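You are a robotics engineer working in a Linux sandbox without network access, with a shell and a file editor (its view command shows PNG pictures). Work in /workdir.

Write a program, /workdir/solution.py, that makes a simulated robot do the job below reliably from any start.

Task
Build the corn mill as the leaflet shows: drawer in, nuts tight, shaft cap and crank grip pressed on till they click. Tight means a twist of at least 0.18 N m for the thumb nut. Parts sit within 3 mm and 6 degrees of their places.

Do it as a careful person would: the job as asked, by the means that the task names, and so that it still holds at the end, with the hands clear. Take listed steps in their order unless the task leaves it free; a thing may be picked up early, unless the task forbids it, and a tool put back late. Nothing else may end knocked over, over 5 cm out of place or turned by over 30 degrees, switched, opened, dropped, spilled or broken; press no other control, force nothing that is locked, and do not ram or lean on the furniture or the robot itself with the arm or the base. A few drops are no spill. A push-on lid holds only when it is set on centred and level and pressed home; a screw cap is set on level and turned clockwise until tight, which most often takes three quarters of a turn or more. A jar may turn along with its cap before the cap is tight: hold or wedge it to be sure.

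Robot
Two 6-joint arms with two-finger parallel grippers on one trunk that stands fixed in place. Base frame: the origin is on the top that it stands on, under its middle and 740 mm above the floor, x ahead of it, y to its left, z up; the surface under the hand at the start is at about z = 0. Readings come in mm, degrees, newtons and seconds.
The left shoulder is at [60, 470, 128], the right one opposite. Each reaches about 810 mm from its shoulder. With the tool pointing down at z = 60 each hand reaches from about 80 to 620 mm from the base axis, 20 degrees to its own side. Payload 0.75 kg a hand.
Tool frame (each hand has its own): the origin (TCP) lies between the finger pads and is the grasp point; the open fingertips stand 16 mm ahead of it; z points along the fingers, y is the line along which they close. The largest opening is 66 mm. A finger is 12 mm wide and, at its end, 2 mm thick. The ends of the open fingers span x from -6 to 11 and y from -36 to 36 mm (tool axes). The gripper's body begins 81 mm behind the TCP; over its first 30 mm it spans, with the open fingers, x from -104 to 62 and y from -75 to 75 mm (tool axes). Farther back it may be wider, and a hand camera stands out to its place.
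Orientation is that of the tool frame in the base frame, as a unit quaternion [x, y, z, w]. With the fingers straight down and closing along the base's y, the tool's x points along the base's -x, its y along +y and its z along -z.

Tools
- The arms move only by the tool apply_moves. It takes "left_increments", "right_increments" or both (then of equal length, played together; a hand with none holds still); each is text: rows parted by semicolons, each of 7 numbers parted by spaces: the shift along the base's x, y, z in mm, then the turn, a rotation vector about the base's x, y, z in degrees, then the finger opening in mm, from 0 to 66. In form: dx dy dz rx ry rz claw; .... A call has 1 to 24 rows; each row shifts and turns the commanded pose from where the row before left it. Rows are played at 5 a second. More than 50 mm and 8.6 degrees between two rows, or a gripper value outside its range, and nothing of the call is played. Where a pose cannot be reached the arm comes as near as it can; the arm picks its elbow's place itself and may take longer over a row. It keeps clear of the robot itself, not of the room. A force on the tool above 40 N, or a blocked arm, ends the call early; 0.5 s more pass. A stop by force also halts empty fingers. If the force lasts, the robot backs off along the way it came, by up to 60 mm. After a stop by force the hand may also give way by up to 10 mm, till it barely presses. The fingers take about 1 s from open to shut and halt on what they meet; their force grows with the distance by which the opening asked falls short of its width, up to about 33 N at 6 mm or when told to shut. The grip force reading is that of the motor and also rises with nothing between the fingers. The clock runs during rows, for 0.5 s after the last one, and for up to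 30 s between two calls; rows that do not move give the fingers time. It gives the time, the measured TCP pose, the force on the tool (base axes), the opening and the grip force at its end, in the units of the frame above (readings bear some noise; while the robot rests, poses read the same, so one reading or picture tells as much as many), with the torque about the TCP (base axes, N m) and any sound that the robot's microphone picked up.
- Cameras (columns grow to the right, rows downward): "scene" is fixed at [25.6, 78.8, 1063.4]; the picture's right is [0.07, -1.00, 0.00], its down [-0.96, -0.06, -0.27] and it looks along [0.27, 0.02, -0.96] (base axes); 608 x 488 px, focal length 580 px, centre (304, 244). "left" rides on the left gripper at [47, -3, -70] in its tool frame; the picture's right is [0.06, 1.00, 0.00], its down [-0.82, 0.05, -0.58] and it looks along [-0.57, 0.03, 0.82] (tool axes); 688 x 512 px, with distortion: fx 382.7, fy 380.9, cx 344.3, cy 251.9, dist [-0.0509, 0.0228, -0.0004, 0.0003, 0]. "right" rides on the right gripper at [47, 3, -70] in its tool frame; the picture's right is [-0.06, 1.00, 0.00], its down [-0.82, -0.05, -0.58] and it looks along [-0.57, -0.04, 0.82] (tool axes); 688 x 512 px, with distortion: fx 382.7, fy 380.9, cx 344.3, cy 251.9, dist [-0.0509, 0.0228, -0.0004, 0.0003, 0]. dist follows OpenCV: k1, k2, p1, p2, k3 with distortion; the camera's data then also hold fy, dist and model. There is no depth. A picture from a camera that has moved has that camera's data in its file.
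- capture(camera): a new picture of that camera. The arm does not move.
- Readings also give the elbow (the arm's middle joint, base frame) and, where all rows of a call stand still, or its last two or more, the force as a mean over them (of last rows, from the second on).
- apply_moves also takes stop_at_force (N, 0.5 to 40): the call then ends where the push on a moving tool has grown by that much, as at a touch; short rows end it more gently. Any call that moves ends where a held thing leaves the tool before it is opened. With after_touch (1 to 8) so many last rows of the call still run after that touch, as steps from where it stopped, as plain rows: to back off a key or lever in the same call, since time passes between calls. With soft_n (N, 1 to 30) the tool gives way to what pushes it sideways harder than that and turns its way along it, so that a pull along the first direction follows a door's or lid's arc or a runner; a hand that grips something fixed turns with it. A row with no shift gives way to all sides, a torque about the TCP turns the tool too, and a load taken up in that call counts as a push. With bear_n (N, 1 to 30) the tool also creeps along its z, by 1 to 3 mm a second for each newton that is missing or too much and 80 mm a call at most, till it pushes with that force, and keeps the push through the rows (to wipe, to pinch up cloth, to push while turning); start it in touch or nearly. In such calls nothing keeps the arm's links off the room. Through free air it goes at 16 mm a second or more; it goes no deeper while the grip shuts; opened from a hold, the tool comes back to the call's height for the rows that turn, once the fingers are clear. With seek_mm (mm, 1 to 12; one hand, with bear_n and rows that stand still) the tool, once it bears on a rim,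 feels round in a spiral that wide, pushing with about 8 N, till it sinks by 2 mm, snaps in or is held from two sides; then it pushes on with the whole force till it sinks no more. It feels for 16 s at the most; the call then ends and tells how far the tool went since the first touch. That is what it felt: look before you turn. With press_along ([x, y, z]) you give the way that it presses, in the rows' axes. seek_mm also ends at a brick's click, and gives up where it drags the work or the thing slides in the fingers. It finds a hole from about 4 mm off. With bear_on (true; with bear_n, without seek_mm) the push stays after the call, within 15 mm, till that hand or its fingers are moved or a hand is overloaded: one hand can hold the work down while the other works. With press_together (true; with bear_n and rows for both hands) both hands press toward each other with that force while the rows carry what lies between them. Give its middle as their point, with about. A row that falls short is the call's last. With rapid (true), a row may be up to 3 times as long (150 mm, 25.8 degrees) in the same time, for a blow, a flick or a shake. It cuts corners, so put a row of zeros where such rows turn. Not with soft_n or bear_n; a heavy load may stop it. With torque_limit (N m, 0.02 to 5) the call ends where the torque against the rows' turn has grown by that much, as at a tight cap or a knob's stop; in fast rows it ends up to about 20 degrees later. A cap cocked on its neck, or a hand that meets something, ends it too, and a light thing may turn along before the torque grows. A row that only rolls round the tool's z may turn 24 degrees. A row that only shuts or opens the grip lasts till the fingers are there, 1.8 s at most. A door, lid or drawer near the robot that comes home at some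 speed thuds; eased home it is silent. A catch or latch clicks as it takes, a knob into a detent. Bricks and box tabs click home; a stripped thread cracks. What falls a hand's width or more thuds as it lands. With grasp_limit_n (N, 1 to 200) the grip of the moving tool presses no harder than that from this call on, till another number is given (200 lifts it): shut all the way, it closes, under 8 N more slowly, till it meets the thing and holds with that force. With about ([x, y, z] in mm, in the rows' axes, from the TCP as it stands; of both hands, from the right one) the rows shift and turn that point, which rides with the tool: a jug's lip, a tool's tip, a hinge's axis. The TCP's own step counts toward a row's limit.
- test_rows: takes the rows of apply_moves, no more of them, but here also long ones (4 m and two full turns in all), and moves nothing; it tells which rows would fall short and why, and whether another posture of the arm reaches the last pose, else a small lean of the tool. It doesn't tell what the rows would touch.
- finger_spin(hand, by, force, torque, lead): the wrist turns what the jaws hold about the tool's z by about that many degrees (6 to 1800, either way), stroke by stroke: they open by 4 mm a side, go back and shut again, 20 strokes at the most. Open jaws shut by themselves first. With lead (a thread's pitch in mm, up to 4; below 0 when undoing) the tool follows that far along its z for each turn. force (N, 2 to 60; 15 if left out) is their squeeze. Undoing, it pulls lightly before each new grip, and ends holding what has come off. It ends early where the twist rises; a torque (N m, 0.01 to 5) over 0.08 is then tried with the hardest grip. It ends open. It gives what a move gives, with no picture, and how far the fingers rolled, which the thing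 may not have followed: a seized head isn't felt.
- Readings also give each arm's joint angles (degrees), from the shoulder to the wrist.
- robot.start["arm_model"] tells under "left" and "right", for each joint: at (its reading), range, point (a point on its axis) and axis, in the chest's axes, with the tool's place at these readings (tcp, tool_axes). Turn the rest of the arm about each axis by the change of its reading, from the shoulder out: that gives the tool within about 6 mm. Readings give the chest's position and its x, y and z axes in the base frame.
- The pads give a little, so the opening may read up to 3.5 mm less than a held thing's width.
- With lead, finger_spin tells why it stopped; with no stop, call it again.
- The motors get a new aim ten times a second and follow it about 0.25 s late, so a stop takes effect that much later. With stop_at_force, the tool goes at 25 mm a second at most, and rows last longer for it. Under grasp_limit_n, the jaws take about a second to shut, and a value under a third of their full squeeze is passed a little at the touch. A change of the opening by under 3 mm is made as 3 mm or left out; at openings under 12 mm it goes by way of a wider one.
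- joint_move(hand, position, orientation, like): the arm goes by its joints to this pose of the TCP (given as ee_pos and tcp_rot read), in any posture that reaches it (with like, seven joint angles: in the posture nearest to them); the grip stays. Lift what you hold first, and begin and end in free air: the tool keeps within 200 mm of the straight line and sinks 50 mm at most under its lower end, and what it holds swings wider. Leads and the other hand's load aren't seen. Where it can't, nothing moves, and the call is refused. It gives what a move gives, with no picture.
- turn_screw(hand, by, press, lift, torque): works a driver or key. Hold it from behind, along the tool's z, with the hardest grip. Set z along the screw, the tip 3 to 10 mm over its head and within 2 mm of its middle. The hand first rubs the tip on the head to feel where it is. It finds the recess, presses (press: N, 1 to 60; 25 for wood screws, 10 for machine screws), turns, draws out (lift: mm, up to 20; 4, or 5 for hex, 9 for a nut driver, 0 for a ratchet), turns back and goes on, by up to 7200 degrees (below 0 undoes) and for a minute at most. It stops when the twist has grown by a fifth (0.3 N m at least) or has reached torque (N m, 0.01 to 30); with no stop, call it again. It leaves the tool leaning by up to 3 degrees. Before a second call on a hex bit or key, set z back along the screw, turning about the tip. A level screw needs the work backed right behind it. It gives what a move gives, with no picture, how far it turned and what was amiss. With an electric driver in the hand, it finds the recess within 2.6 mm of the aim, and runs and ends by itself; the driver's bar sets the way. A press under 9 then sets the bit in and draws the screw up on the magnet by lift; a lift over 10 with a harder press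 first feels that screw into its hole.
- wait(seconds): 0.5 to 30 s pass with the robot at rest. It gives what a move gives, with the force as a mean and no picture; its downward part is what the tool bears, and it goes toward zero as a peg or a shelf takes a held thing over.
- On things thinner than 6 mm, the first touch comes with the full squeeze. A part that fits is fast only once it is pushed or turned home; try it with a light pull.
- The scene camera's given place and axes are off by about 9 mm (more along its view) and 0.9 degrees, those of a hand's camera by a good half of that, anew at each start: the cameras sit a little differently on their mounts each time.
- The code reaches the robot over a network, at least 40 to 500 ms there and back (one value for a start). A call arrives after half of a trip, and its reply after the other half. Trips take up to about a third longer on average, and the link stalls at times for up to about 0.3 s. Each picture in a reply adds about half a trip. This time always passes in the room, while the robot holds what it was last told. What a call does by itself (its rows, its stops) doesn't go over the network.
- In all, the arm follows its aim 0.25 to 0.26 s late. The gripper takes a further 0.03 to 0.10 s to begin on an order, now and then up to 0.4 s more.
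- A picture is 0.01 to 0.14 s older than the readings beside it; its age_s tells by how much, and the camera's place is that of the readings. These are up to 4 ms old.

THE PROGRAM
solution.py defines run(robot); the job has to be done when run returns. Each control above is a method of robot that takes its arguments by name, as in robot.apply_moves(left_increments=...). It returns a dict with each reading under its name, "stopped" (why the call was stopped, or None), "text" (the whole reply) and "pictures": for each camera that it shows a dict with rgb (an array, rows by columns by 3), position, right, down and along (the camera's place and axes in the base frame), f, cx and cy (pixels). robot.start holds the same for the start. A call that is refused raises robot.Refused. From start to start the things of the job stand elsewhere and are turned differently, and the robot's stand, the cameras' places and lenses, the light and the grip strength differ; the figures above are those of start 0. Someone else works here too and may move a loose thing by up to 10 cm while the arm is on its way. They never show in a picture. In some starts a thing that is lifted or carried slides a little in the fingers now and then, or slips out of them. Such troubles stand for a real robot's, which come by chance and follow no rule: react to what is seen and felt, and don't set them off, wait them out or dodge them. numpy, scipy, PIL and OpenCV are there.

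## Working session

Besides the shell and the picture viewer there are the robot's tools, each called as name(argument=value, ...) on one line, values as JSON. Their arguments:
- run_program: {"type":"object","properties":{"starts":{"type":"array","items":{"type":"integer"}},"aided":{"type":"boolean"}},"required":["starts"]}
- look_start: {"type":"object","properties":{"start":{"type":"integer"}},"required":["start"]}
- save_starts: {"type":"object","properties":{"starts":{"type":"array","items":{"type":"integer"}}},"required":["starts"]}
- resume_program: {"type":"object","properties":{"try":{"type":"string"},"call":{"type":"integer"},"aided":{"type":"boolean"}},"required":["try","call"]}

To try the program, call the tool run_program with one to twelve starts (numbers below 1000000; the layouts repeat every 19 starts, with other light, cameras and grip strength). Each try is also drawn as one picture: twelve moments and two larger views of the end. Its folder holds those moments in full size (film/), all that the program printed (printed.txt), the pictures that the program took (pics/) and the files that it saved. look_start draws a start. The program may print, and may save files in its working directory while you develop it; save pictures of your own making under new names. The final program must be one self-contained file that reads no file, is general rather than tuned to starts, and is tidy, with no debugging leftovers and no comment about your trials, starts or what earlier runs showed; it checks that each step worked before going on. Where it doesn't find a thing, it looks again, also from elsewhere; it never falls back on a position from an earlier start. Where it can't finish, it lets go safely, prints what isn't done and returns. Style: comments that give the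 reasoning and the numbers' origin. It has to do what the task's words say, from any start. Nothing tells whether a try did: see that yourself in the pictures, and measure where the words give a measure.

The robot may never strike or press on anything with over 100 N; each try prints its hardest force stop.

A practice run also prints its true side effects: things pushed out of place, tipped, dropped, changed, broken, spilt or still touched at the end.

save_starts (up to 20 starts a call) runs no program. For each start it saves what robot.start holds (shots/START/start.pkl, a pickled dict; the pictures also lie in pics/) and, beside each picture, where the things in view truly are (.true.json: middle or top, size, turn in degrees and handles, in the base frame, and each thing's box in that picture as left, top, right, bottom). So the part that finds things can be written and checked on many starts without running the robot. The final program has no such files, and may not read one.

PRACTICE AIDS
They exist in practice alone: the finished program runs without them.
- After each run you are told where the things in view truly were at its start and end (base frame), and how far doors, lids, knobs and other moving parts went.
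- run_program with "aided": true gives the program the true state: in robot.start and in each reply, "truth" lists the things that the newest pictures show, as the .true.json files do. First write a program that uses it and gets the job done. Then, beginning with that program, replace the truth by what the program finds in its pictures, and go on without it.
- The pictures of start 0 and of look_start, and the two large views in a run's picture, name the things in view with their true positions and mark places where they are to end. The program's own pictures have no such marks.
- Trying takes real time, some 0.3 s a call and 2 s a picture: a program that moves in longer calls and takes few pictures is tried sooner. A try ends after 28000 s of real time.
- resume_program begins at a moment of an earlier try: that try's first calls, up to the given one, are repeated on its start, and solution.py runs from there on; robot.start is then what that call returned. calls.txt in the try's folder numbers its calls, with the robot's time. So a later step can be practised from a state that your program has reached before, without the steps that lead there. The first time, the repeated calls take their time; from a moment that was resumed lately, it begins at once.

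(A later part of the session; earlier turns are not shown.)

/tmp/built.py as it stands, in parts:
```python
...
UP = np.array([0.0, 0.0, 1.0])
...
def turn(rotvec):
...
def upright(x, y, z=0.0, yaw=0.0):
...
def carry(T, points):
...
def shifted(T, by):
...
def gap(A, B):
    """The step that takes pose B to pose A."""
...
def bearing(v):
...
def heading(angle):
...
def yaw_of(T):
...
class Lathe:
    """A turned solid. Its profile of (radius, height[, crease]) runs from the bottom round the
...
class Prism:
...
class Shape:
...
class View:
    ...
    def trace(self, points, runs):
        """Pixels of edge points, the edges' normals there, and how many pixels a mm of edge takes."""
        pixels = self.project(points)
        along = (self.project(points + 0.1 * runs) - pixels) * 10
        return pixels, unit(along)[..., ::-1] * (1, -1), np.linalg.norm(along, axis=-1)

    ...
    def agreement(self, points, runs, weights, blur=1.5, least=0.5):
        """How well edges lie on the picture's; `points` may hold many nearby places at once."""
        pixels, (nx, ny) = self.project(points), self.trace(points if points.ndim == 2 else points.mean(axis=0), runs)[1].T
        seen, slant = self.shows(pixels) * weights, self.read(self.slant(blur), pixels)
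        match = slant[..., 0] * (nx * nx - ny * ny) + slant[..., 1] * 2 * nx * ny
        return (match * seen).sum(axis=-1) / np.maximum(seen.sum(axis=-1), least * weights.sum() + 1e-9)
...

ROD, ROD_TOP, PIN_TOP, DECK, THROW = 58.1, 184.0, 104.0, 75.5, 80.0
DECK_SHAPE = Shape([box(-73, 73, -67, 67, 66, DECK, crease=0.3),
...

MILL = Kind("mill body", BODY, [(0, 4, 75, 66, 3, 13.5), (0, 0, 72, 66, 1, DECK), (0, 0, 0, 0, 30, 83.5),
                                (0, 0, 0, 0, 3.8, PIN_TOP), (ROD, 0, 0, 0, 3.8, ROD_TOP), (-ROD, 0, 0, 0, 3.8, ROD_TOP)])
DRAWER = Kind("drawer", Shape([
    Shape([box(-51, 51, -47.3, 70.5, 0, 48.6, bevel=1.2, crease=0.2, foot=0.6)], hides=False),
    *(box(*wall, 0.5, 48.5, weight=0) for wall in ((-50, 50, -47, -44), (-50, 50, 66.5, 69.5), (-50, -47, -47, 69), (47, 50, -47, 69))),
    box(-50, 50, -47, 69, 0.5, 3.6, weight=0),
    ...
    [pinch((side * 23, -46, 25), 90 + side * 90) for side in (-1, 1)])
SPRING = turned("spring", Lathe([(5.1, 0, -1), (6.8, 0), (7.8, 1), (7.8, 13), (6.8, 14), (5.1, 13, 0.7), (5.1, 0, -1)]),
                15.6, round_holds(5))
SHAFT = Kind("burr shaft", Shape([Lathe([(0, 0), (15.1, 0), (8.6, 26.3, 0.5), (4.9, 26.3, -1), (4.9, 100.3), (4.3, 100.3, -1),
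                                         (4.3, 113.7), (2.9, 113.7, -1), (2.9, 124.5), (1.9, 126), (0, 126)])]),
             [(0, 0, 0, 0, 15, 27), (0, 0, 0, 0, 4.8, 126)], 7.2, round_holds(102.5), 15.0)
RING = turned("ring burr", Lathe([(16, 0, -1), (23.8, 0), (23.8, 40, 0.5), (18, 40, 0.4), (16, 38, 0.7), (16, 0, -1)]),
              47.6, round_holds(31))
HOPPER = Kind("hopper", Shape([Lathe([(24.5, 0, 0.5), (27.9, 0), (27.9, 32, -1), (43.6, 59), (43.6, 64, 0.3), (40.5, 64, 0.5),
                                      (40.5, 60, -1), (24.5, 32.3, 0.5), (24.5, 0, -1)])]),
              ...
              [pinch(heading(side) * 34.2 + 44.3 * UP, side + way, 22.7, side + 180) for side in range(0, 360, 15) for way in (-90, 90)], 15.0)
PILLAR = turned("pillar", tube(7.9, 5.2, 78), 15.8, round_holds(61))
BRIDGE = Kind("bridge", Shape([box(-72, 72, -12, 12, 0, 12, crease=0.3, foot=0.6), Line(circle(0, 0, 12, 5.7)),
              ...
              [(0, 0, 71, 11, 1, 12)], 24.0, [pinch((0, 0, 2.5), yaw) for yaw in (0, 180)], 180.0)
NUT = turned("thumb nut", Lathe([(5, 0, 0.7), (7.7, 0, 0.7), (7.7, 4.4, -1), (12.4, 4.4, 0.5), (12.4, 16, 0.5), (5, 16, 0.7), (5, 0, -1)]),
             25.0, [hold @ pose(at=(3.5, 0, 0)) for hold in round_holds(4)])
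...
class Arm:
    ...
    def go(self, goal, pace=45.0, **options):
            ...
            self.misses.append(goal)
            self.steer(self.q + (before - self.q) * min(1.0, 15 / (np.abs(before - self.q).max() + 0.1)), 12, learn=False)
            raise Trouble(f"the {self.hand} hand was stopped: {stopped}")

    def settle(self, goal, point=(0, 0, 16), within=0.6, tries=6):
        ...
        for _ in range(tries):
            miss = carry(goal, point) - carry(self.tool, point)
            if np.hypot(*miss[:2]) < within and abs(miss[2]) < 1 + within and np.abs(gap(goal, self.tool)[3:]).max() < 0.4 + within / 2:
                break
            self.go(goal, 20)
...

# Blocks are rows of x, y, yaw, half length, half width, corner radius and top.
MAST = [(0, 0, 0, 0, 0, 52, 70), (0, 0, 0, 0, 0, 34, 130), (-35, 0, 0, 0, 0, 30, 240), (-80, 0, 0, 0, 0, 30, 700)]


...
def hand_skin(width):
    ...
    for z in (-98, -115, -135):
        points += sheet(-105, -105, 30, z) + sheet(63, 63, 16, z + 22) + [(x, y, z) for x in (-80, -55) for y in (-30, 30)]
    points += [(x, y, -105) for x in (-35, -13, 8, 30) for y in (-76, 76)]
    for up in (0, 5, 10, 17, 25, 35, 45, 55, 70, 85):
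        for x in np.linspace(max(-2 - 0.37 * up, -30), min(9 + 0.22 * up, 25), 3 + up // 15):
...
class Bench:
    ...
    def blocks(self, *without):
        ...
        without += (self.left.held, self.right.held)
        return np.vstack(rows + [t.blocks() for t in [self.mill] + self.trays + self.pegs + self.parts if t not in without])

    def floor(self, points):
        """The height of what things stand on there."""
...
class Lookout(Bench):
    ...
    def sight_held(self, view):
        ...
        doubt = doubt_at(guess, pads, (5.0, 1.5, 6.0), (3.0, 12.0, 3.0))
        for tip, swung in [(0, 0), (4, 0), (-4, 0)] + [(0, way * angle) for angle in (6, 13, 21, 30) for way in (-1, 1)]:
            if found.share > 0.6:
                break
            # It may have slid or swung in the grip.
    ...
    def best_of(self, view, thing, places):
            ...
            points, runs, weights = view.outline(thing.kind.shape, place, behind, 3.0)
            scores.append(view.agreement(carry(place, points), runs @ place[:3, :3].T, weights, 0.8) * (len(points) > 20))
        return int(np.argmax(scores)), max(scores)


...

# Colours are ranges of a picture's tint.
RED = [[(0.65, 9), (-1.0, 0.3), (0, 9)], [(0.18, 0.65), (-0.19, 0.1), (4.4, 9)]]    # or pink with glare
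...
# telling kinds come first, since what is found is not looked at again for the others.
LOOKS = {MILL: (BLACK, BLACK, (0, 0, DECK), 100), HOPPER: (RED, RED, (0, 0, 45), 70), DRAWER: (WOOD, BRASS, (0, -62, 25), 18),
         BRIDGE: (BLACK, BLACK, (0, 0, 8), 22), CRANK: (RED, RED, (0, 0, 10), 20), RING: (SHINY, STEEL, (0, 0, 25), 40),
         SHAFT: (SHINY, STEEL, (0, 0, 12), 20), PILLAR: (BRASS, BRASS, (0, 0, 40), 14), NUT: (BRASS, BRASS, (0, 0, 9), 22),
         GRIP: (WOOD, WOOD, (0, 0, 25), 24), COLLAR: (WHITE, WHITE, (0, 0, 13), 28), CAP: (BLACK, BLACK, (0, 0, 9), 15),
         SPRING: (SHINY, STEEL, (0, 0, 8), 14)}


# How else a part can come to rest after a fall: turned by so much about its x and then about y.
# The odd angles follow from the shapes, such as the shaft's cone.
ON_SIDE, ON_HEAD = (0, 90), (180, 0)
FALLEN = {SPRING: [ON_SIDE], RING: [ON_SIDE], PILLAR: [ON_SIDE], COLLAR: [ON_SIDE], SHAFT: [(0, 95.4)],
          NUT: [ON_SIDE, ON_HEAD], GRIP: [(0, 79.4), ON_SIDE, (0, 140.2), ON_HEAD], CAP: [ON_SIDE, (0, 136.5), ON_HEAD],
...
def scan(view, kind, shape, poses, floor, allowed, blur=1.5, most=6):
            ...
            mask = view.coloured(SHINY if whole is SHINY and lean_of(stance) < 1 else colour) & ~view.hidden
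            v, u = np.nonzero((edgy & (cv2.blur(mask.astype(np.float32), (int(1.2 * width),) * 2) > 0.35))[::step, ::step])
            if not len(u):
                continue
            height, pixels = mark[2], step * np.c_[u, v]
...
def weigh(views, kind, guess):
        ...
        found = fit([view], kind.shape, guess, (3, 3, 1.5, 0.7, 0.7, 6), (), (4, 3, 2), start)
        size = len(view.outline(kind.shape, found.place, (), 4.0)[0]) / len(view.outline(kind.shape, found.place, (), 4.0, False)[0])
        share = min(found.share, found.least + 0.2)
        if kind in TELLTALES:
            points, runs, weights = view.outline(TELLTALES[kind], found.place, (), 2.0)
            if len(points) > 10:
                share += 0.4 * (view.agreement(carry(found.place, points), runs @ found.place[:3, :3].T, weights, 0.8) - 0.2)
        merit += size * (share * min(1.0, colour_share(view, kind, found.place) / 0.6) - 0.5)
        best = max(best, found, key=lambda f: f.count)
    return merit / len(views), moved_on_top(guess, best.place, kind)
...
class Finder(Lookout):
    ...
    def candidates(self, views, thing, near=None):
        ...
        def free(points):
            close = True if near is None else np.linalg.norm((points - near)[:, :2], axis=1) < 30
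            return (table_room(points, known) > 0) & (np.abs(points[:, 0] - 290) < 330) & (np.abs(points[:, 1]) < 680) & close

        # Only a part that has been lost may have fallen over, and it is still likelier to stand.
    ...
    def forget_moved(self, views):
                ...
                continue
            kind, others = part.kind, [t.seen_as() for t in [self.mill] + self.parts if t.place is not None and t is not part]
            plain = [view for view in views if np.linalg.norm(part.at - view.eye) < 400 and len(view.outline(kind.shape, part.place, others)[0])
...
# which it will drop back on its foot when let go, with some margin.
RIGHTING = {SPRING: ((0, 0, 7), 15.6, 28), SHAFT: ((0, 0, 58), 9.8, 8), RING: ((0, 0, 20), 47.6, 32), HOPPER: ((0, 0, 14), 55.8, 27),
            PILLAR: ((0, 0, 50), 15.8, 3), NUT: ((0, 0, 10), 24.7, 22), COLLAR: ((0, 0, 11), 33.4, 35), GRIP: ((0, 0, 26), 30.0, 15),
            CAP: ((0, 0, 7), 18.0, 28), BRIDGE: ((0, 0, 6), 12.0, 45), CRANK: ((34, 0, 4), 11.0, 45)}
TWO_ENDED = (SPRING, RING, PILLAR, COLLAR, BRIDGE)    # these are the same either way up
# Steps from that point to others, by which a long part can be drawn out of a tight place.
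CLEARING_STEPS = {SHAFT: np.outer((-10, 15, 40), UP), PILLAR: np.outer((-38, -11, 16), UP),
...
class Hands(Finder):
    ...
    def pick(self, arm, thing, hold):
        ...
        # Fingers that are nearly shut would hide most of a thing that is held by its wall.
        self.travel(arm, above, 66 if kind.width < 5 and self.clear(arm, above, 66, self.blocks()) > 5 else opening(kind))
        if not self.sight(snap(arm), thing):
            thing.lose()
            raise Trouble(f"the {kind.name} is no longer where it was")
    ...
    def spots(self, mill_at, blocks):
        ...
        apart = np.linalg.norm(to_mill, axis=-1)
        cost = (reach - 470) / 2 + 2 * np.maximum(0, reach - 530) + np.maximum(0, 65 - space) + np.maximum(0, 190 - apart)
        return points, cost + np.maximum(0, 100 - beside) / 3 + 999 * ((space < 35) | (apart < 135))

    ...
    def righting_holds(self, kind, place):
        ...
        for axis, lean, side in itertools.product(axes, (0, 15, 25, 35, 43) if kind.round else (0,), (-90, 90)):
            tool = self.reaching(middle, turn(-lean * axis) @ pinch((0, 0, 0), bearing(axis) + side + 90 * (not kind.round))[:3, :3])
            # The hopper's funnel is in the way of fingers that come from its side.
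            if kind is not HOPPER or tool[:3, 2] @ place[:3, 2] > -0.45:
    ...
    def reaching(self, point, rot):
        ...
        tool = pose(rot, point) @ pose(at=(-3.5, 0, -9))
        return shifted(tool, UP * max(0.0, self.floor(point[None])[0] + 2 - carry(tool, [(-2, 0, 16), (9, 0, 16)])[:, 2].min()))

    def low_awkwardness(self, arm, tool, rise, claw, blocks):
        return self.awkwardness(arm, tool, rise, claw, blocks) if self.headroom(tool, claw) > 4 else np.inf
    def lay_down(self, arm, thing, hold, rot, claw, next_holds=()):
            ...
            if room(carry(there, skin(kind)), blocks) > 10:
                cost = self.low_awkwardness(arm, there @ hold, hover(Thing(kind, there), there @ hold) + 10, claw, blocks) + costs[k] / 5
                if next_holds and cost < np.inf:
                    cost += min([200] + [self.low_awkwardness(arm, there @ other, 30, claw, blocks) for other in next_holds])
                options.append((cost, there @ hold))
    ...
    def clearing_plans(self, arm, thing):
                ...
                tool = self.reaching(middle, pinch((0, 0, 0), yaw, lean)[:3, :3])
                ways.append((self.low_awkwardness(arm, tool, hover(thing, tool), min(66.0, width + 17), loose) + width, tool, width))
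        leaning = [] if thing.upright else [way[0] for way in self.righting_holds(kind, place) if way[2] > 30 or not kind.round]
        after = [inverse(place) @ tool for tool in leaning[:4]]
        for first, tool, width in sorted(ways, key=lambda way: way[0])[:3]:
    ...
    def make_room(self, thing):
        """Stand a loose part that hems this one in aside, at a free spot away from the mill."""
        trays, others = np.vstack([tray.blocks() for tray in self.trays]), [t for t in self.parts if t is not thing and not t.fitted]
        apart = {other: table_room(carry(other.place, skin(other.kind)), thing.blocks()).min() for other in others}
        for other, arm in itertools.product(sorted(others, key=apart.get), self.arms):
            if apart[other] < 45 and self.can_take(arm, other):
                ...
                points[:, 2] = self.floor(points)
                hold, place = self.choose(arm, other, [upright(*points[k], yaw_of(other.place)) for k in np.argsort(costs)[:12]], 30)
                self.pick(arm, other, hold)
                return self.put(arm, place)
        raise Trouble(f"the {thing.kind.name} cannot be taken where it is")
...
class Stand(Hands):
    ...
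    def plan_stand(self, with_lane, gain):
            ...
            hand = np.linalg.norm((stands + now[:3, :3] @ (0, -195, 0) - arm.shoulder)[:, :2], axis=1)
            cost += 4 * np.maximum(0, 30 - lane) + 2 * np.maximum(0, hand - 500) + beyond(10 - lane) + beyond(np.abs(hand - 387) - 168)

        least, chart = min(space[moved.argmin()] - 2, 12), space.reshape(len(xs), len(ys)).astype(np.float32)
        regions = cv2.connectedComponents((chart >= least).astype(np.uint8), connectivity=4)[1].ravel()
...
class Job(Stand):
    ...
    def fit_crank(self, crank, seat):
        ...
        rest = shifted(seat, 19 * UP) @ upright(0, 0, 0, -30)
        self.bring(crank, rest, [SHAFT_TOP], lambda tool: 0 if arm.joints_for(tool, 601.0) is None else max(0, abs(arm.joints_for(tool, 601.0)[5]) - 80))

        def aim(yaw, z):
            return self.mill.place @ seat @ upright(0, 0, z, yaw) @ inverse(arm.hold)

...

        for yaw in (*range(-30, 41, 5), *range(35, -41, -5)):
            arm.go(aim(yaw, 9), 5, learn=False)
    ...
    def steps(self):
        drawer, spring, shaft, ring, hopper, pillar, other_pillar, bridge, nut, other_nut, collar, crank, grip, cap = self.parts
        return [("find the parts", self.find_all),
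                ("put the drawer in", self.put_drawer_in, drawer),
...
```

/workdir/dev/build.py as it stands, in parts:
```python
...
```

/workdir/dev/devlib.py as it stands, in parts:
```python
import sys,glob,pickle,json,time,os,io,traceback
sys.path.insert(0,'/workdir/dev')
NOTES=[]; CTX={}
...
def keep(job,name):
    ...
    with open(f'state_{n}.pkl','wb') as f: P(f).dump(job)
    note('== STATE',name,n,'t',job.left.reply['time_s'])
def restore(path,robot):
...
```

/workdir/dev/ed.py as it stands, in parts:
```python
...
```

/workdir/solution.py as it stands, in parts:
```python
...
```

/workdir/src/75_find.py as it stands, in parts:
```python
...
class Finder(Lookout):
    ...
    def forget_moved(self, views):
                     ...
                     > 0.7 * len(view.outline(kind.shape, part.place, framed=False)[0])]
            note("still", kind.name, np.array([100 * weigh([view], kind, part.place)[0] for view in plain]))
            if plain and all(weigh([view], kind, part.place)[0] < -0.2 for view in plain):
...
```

```bash
cd /workdir && sed -i "s/job.left.reply\['time_s'\]/job.robot.L[-1][2].get('time_s') if hasattr(job.robot,'L') else 0/" dev/devlib.py && sed -n 20,60p dev/devlib.py && cat > /tmp/e4.py <<'E'
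import sys; sys.path.insert(0,'/workdir/dev')
from ed import *
sub(30,'''        pixels, (nx, ny) = self.project(points), self.trace(points if points.ndim == 2 else points.mean(axis=0),
                                                            runs)[1].T
''','''        pixels = self.project(points)
        nx, ny = self.trace(points if points.ndim == 2 else points.mean(axis=0), runs)[1].T
''')
between(40,'MILL = Kind("mill body"','DRAWER = Kind(','''MILL = Kind("mill body", BODY, [
    (0, 4, 75, 66, 3, 13.5), (0, 0, 72, 66, 1, DECK), (0, 0, 0, 0, 30, 83.5),
    (0, 0, 0, 0, 3.8, PIN_TOP), (ROD, 0, 0, 0, 3.8, ROD_TOP), (-ROD, 0, 0, 0, 3.8, ROD_TOP)])
# It is held by its front wall, beside the knob.
''')
between(40,'SHAFT = Kind("burr shaft"','RING = turned(','''SHAFT = Kind("burr shaft",
             Shape([Lathe([(0, 0), (15.1, 0), (8.6, 26.3, 0.5), (4.9, 26.3, -1), (4.9, 100.3), (4.3, 100.3, -1),
                           (4.3, 113.7), (2.9, 113.7, -1), (2.9, 124.5), (1.9, 126), (0, 126)])]),
             [(0, 0, 0, 0, 15, 27), (0, 0, 0, 0, 4.8, 126)], 7.2, round_holds(102.5), 15.0)
''')
between(40,'HOPPER = Kind("hopper"','PILLAR = turned(','''# It is wider than the hand opens, so it is held by the wall of its funnel, with the hand leaning along that.
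HOPPER = Kind("hopper",
              Shape([Lathe([(24.5, 0, 0.5), (27.9, 0), (27.9, 32, -1), (43.6, 59), (43.6, 64, 0.3), (40.5, 64, 0.5),
                            (40.5, 60, -1), (24.5, 32.3, 0.5), (24.5, 0, -1)])]),
              [(0, 0, 0, 0, 43.6, 64)], 4.5,
              [pinch(heading(side) * 34.2 + 44.3 * UP, side + way, 22.7, side + 180)
               for side in range(0, 360, 15) for way in (-90, 90)], 15.0)
''')
sub(40,'NUT = turned("thumb nut"',"# It is held on the wrist's axis, about which it will be turned.\n"+'NUT = turned("thumb nut"')
sub(40,"ROD, ROD_TOP, PIN_TOP, DECK, THROW =","""# All sizes were measured in pictures of the parts, to some 0.5 mm. The mill's frame has its origin
# on the table under the centre pin, x along the bridge and the drawer's opening toward -y.
# The rods' distance from the pin, three heights, and the crank's length between its centres:
ROD, ROD_TOP, PIN_TOP, DECK, THROW =""")
sub(50,'''            self.steer(self.q + (before - self.q) * min(1.0, 15 / (np.abs(before - self.q).max() + 0.1)),
                       12, learn=False)
''','''            back = before - self.q
            self.steer(self.q + back * min(1.0, 15 / (np.abs(back).max() + 0.1)), 12, learn=False)
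''')
sub(50,'''            miss = carry(goal, point) - carry(self.tool, point)
            if np.hypot(*miss[:2]) < within and abs(miss[2]) < 1 + within and np.abs(gap(goal, self.tool)[3:]).max() < 0.4 + within / 2:
''','''            miss, askew = carry(goal, point) - carry(self.tool, point), np.abs(gap(goal, self.tool)[3:]).max()
            if np.hypot(*miss[:2]) < within and abs(miss[2]) < 1 + within and askew < 0.4 + within / 2:
''')
sub(55,'''        points += sheet(-105, -105, 30, z) + sheet(63, 63, 16,
                                                   z + 22) + [(x, y, z) for x in (-80, -55) for y in (-30, 30)]
''','''        points += sheet(-105, -105, 30, z) + sheet(63, 63, 16, z + 22)
        points += [(x, y, z) for x in (-80, -55) for y in (-30, 30)]
''')
sub(55,"# Blocks are rows of x, y, yaw, half length, half width, corner radius and top.\n","# Blocks are rows of x, y, yaw, half length, half width, corner radius and top.\n# These enclose the robot's own foot and camera mast:\n")
sub(70,'''        return np.vstack(rows + [t.blocks()
                                 for t in [self.mill] + self.trays + self.pegs + self.parts if t not in without])
''','''        things = [self.mill] + self.trays + self.pegs + self.parts
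        return np.vstack(rows + [t.blocks() for t in things if t not in without])
''')
sub(72,'''        for tip, swung in [(0, 0), (4, 0), (-4, 0)] + [(0, way * angle)
                                                       for angle in (6, 13, 21, 30) for way in (-1, 1)]:
''','''        swings = [(0, way * angle) for angle in (6, 13, 21, 30) for way in (-1, 1)]
        for tip, swung in [(0, 0), (4, 0), (-4, 0)] + swings:
''')
sub(72,'''            scores.append(view.agreement(carry(place, points), runs @ place[:3, :3].T,
                                         weights, 0.8) * (len(points) > 20))
''','''            score = view.agreement(carry(place, points), runs @ place[:3, :3].T, weights, 0.8)
            scores.append(score * (len(points) > 20))
''')
between(75,"LOOKS = {MILL:","\n\n\n# How else",'''LOOKS = {MILL: (BLACK, BLACK, (0, 0, DECK), 100), HOPPER: (RED, RED, (0, 0, 45), 70),
         DRAWER: (WOOD, BRASS, (0, -62, 25), 18), BRIDGE: (BLACK, BLACK, (0, 0, 8), 22),
         CRANK: (RED, RED, (0, 0, 10), 20), RING: (SHINY, STEEL, (0, 0, 25), 40),
         SHAFT: (SHINY, STEEL, (0, 0, 12), 20), PILLAR: (BRASS, BRASS, (0, 0, 40), 14),
         NUT: (BRASS, BRASS, (0, 0, 9), 22), GRIP: (WOOD, WOOD, (0, 0, 25), 24),
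         COLLAR: (WHITE, WHITE, (0, 0, 13), 28), CAP: (BLACK, BLACK, (0, 0, 9), 15),
         SPRING: (SHINY, STEEL, (0, 0, 8), 14)}''')
sub(75,"# Colours are ranges of a picture's tint.","# Colours are ranges of a picture's tint, read off the parts in bright and in dim light.")
sub(75,'''            v, u = np.nonzero((edgy & (cv2.blur(mask.astype(np.float32),
                                                (int(1.2 * width),) * 2) > 0.35))[::step, ::step])
''','''            patches = cv2.blur(mask.astype(np.float32), (int(1.2 * width),) * 2) > 0.35
            v, u = np.nonzero((edgy & patches)[::step, ::step])
''')
sub(75,'''        size = len(view.outline(kind.shape, found.place, (),
                                4.0)[0]) / len(view.outline(kind.shape, found.place, (), 4.0, False)[0])
''','''        shown, whole = (len(view.outline(kind.shape, found.place, (), 4.0, framed)[0]) for framed in (True, False))
''')
sub(75,"merit += size * (share","merit += shown / whole * (share")
sub(75,'''                share += 0.4 * (view.agreement(carry(found.place, points),
                                               runs @ found.place[:3, :3].T, weights, 0.8) - 0.2)
''','''                telling = view.agreement(carry(found.place, points), runs @ found.place[:3, :3].T, weights, 0.8)
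                share += 0.4 * (telling - 0.2)
''')
sub(75,'''            return (table_room(points, known) > 0) & (np.abs(points[:, 0] - 290) < 330) & (np.abs(points[:, 1]) < 680) & close
''','''            on_table = (np.abs(points[:, 0] - 290) < 330) & (np.abs(points[:, 1]) < 680)
            return (table_room(points, known) > 0) & on_table & close
''')
between(75,"            kind, others = part.kind, [t.seen_as()",'            note("still"','''            kind = part.kind
            others = [t.seen_as() for t in [self.mill] + self.parts if t.place is not None and t is not part]
            plain = [view for view in views if np.linalg.norm(part.at - view.eye) < 400
                     and len(view.outline(kind.shape, part.place, others)[0])
                     > 0.7 * len(view.outline(kind.shape, part.place, framed=False)[0])]
''')
between(78,"RIGHTING = {SPRING","TWO_ENDED =",'''RIGHTING = {SPRING: ((0, 0, 7), 15.6, 28), SHAFT: ((0, 0, 58), 9.8, 8), RING: ((0, 0, 20), 47.6, 32),
            HOPPER: ((0, 0, 14), 55.8, 27), PILLAR: ((0, 0, 50), 15.8, 3), NUT: ((0, 0, 10), 24.7, 22),
            COLLAR: ((0, 0, 11), 33.4, 35), GRIP: ((0, 0, 26), 30.0, 15), CAP: ((0, 0, 7), 18.0, 28),
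            BRIDGE: ((0, 0, 6), 12.0, 45), CRANK: ((34, 0, 4), 11.0, 45)}
''')
sub(78,'''        self.travel(arm, above, 66
                    if kind.width < 5 and self.clear(arm, above, 66, self.blocks()) > 5 else opening(kind))
''','''        wide = kind.width < 5 and self.clear(arm, above, 66, self.blocks()) > 5
        self.travel(arm, above, 66 if wide else opening(kind))
''')
sub(78,'''        cost = (reach - 470) / 2 + 2 * np.maximum(0, reach - 530) + np.maximum(0, 65 - space) + np.maximum(0, 190 - apart)
''','''        cost = ((reach - 470) / 2 + 2 * np.maximum(0, reach - 530)
                + np.maximum(0, 65 - space) + np.maximum(0, 190 - apart))
''')
sub(78,'''            tool = self.reaching(middle, turn(-lean * axis) @ pinch((0, 0, 0), bearing(axis) + side + 90 * (not kind.round))[:3, :3])
''','''            yaw = bearing(axis) + side + 90 * (not kind.round)
            tool = self.reaching(middle, turn(-lean * axis) @ pinch((0, 0, 0), yaw)[:3, :3])
''')
sub(78,'''        return shifted(tool, UP * max(0.0, self.floor(point[None])[0]
                                      + 2 - carry(tool, [(-2, 0, 16), (9, 0, 16)])[:, 2].min()))
''','''        lowest = carry(tool, [(-2, 0, 16), (9, 0, 16)])[:, 2].min()
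        return shifted(tool, UP * max(0.0, self.floor(point[None])[0] + 2 - lowest))
''')
sub(78,'''                cost = self.low_awkwardness(arm, there @ hold, hover(Thing(kind, there), there @ hold) + 10,
                                            claw, blocks) + costs[k] / 5
''','''                rise = hover(Thing(kind, there), there @ hold) + 10
                cost = self.low_awkwardness(arm, there @ hold, rise, claw, blocks) + costs[k] / 5
''')
sub(78,'''                ways.append((self.low_awkwardness(arm, tool, hover(thing, tool), min(66.0, width + 17), loose) + width,
                             tool, width))
''','''                cost = self.low_awkwardness(arm, tool, hover(thing, tool), min(66.0, width + 17), loose)
                ways.append((cost + width, tool, width))
''')
sub(78,'''        trays, others = np.vstack([tray.blocks()
                                   for tray in self.trays]), [t for t in self.parts if t is not thing and not t.fitted]
''','''        trays = np.vstack([tray.blocks() for tray in self.trays])
        others = [t for t in self.parts if t is not thing and not t.fitted]
''')
sub(78,'''                hold, place = self.choose(arm, other, [upright(*points[k], yaw_of(other.place))
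                                                       for k in np.argsort(costs)[:12]], 30)
''','''                places = [upright(*points[k], yaw_of(other.place)) for k in np.argsort(costs)[:12]]
                hold, place = self.choose(arm, other, places, 30)
''')
sub(79,'''            cost += 4 * np.maximum(0, 30 - lane) + 2 * np.maximum(0, hand - 500) + beyond(10 - lane) + beyond(np.abs(hand - 387) - 168)
''','''            cost += 4 * np.maximum(0, 30 - lane) + 2 * np.maximum(0, hand - 500)
            cost += beyond(10 - lane) + beyond(np.abs(hand - 387) - 168)    # the hand works from 219 to 555 mm out
''')
sub(80,'''        self.bring(crank, rest, [SHAFT_TOP], lambda tool: 0
                   if arm.joints_for(tool, 601.0) is None else max(0, abs(arm.joints_for(tool, 601.0)[5]) - 80))

        def aim''','''
        def wound_up(tool):
            # The wrist needs room to turn on either way.
            q = arm.joints_for(tool, 601.0)
            return 0 if q is None else max(0, abs(q[5]) - 80)

        def aim''')
sub(80,'''        for yaw in (*range(-30, 41, 5), *range(35, -41, -5)):''','''        self.bring(crank, rest, [SHAFT_TOP], wound_up)
        for yaw in (*range(-30, 41, 5), *range(35, -41, -5)):''')
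sub(80,'''        drawer, spring, shaft, ring, hopper, pillar, other_pillar, bridge, nut, other_nut, collar, crank, grip, cap = self.parts
''','''        """The steps in the leaflet's order. The seats' heights add up from the deck and the parts' own.
        The spring and the ring burr slide the last way alone, as fingers would meet the deck's collar."""
        (drawer, spring, shaft, ring, hopper, pillar, other_pillar,
         bridge, nut, other_nut, collar, crank, grip, cap) = self.parts
''')
E
python3 /tmp/e4.py; python3 dev/build.py /tmp/built.py; python3 dev/unused.py /tmp/built.py | cut -c1-100; grep -n -B3 -A3 -Pzo '\n\n\n\n.*' /tmp/built.py | head
```

```text
from mont import mont
np.set_printoptions(precision=2,suppress=True,linewidth=200)
class Log:
    def __init__(s,robot,base=0):
        s.r=robot; s.L=[('start',{},robot.start)]; s.start=robot.start; s.Refused=robot.Refused; s.base=base; CTX['robot']=s
    def __getattr__(s,n):
        def f(**k):
            o=getattr(s.r,n)(**k); s.L.append((n,k,o)); return o
        return f
    def save(s):
        for n,k,o in s.L:
            for p in o.get('pictures',{}).values(): p['rgb']=cv2.imencode('.png',np.asarray(p['rgb']))[1]
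        pickle.dump(s.L,open('log.pkl','wb'))
def load(run):
    L=pickle.load(open(glob.glob(f'/workdir/runs/{run}*/log.pkl')[0],'rb'))
    for n,k,o in L:
        for p in o.get('pictures',{}).values():
            if p['rgb'].ndim<3: p['rgb']=cv2.imdecode(p['rgb'],1)
    return L
KINDS={k.name:k for k in list(globals().values()) if isinstance(k,Kind)}
class P(pickle.Pickler):
    def persistent_id(s,o): return o.name if isinstance(o,Kind) else 'robot' if isinstance(o,Log) else None
def keep(job,name):
    rb=CTX['robot']; n=len(rb.L)-1+rb.base
    with open(f'state_{n}.pkl','wb') as f: P(f).dump(job)
    note('== STATE',name,n,'t',job.robot.L[-1][2].get('time_s') if hasattr(job.robot,'L') else 0)
def restore(path,robot):
    class U(pickle.Unpickler):
        def persistent_load(s,i): return robot if i=='robot' else KINDS[i]
    return U(open(path,'rb')).load()
NAMES={'mill body':'mill body','drawer':'meal drawer','spring':'burr spring','pillar':'brass pillar','bridge':'mill bridge','collar':'shaft collar','burr tray':'mill burr tray','drawer tray':'mill drawer tray'}
FIX={'mill body':pose(at=(0,-3,0)),'crank':upright(0,39,0,-90),'bridge':upright(0,0,0,90),'burr tray':upright(0,0,0,90),'drawer tray':upright(0,0,0,90)}
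def truth_of(things,name):
    return [upright(t['centre'][0],t['centre'][1],t['foot_top_z'][0],t['yaw'])@FIX.get(name,np.eye(4)) for t in things if t['name']==NAMES.get(name,name)]
def layout_truth(start):
    B=truth_of(start['truth'],'mill body')[0]
    for s in range(19):
        T=max((json.load(open(f))['things'] for f in glob.glob(f'/workdir/shots/{s}/pics/*.true.json')),key=len)
        if np.abs(gap(truth_of(T,'mill body')[0],B)).max()<3: return T
def fill_from_truth(job,start):
    T=layout_truth(start); used={}
2627 lines
unused arg blocks rays 229
longest 120 >130: 0 >120: 0
['    """The places where a picture best shows a shape: its edges are tried, in each of the poses,',
triple blank 1
1:



# ------------------------------------------------------------------------------------ the mill's parts
```

```bash
cd /workdir; ls; ls src dev; tail -5 src/30_view.py | cat -A | cut -c1-100; python3 dev/build.py /tmp/built.py; wc -l /tmp/built.py; python3 dev/unused.py /tmp/built.py
```

```text
dev
pics
runs
shots
solution.py
src
start0
dev:
__pycache__
all.py
bench.pkl
bench.py
bench28.pkl
blind.py
blind2.py
body.py
body2.py
build.py
calls.py
dbg.py
devlib.py
devsol.py
drops.py
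ed.py
fake.py
h.py
kfit.py
kin.py
lag.py
lib.py
map.py
mkbench.py
mont.py
parts.py
parts2.py
pool.py
raw.py
rep.py
slips.py
sounds.py
steps.py
stops.py
sum.sh
sv.py
tf.py
unused.py
wrap.py

src:
00_head.txt
10_geom.py
20_solids.py
30_view.py
40_parts.py
50_arm.py
55_room.py
60_survey.py
70_bench.py
72_look.py
75_find.py
78_hands.py
79_stand.py
80_job.py
90_run.py
        a, b = (view.project(carry(tool, (p + (0, width / 2, 0)) * (1, side, 1))) for p in (rim, bac
        corners = [(344 + side * 2000, a[-1, 1]), (344 + side * 2000, 2000), (b[0, 0], 2000)]$
        cv2.fillPoly(mask, [np.rint(np.vstack([a, corners, b])).astype(np.int32)], 1)$
    view.hidden = cv2.dilate(mask, np.ones((7, 7), np.uint8)) > 0$
$
2627 lines
2627 /tmp/built.py
unused arg blocks rays 229
longest 120 >130: 0 >120: 0
['    """The places where a picture best shows a shape: its edges are tried, in each of the poses,', '            # Its knob may be hidden, so it is also tried about its last place.', '        kind, tried = thing.kind, []', '            if merit < -0.12 or len(tried) > 1:', '            if any(np.linalg.norm(point - other) < 25 for other in tried):', '            tried.append(point)']
triple blank 1
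```

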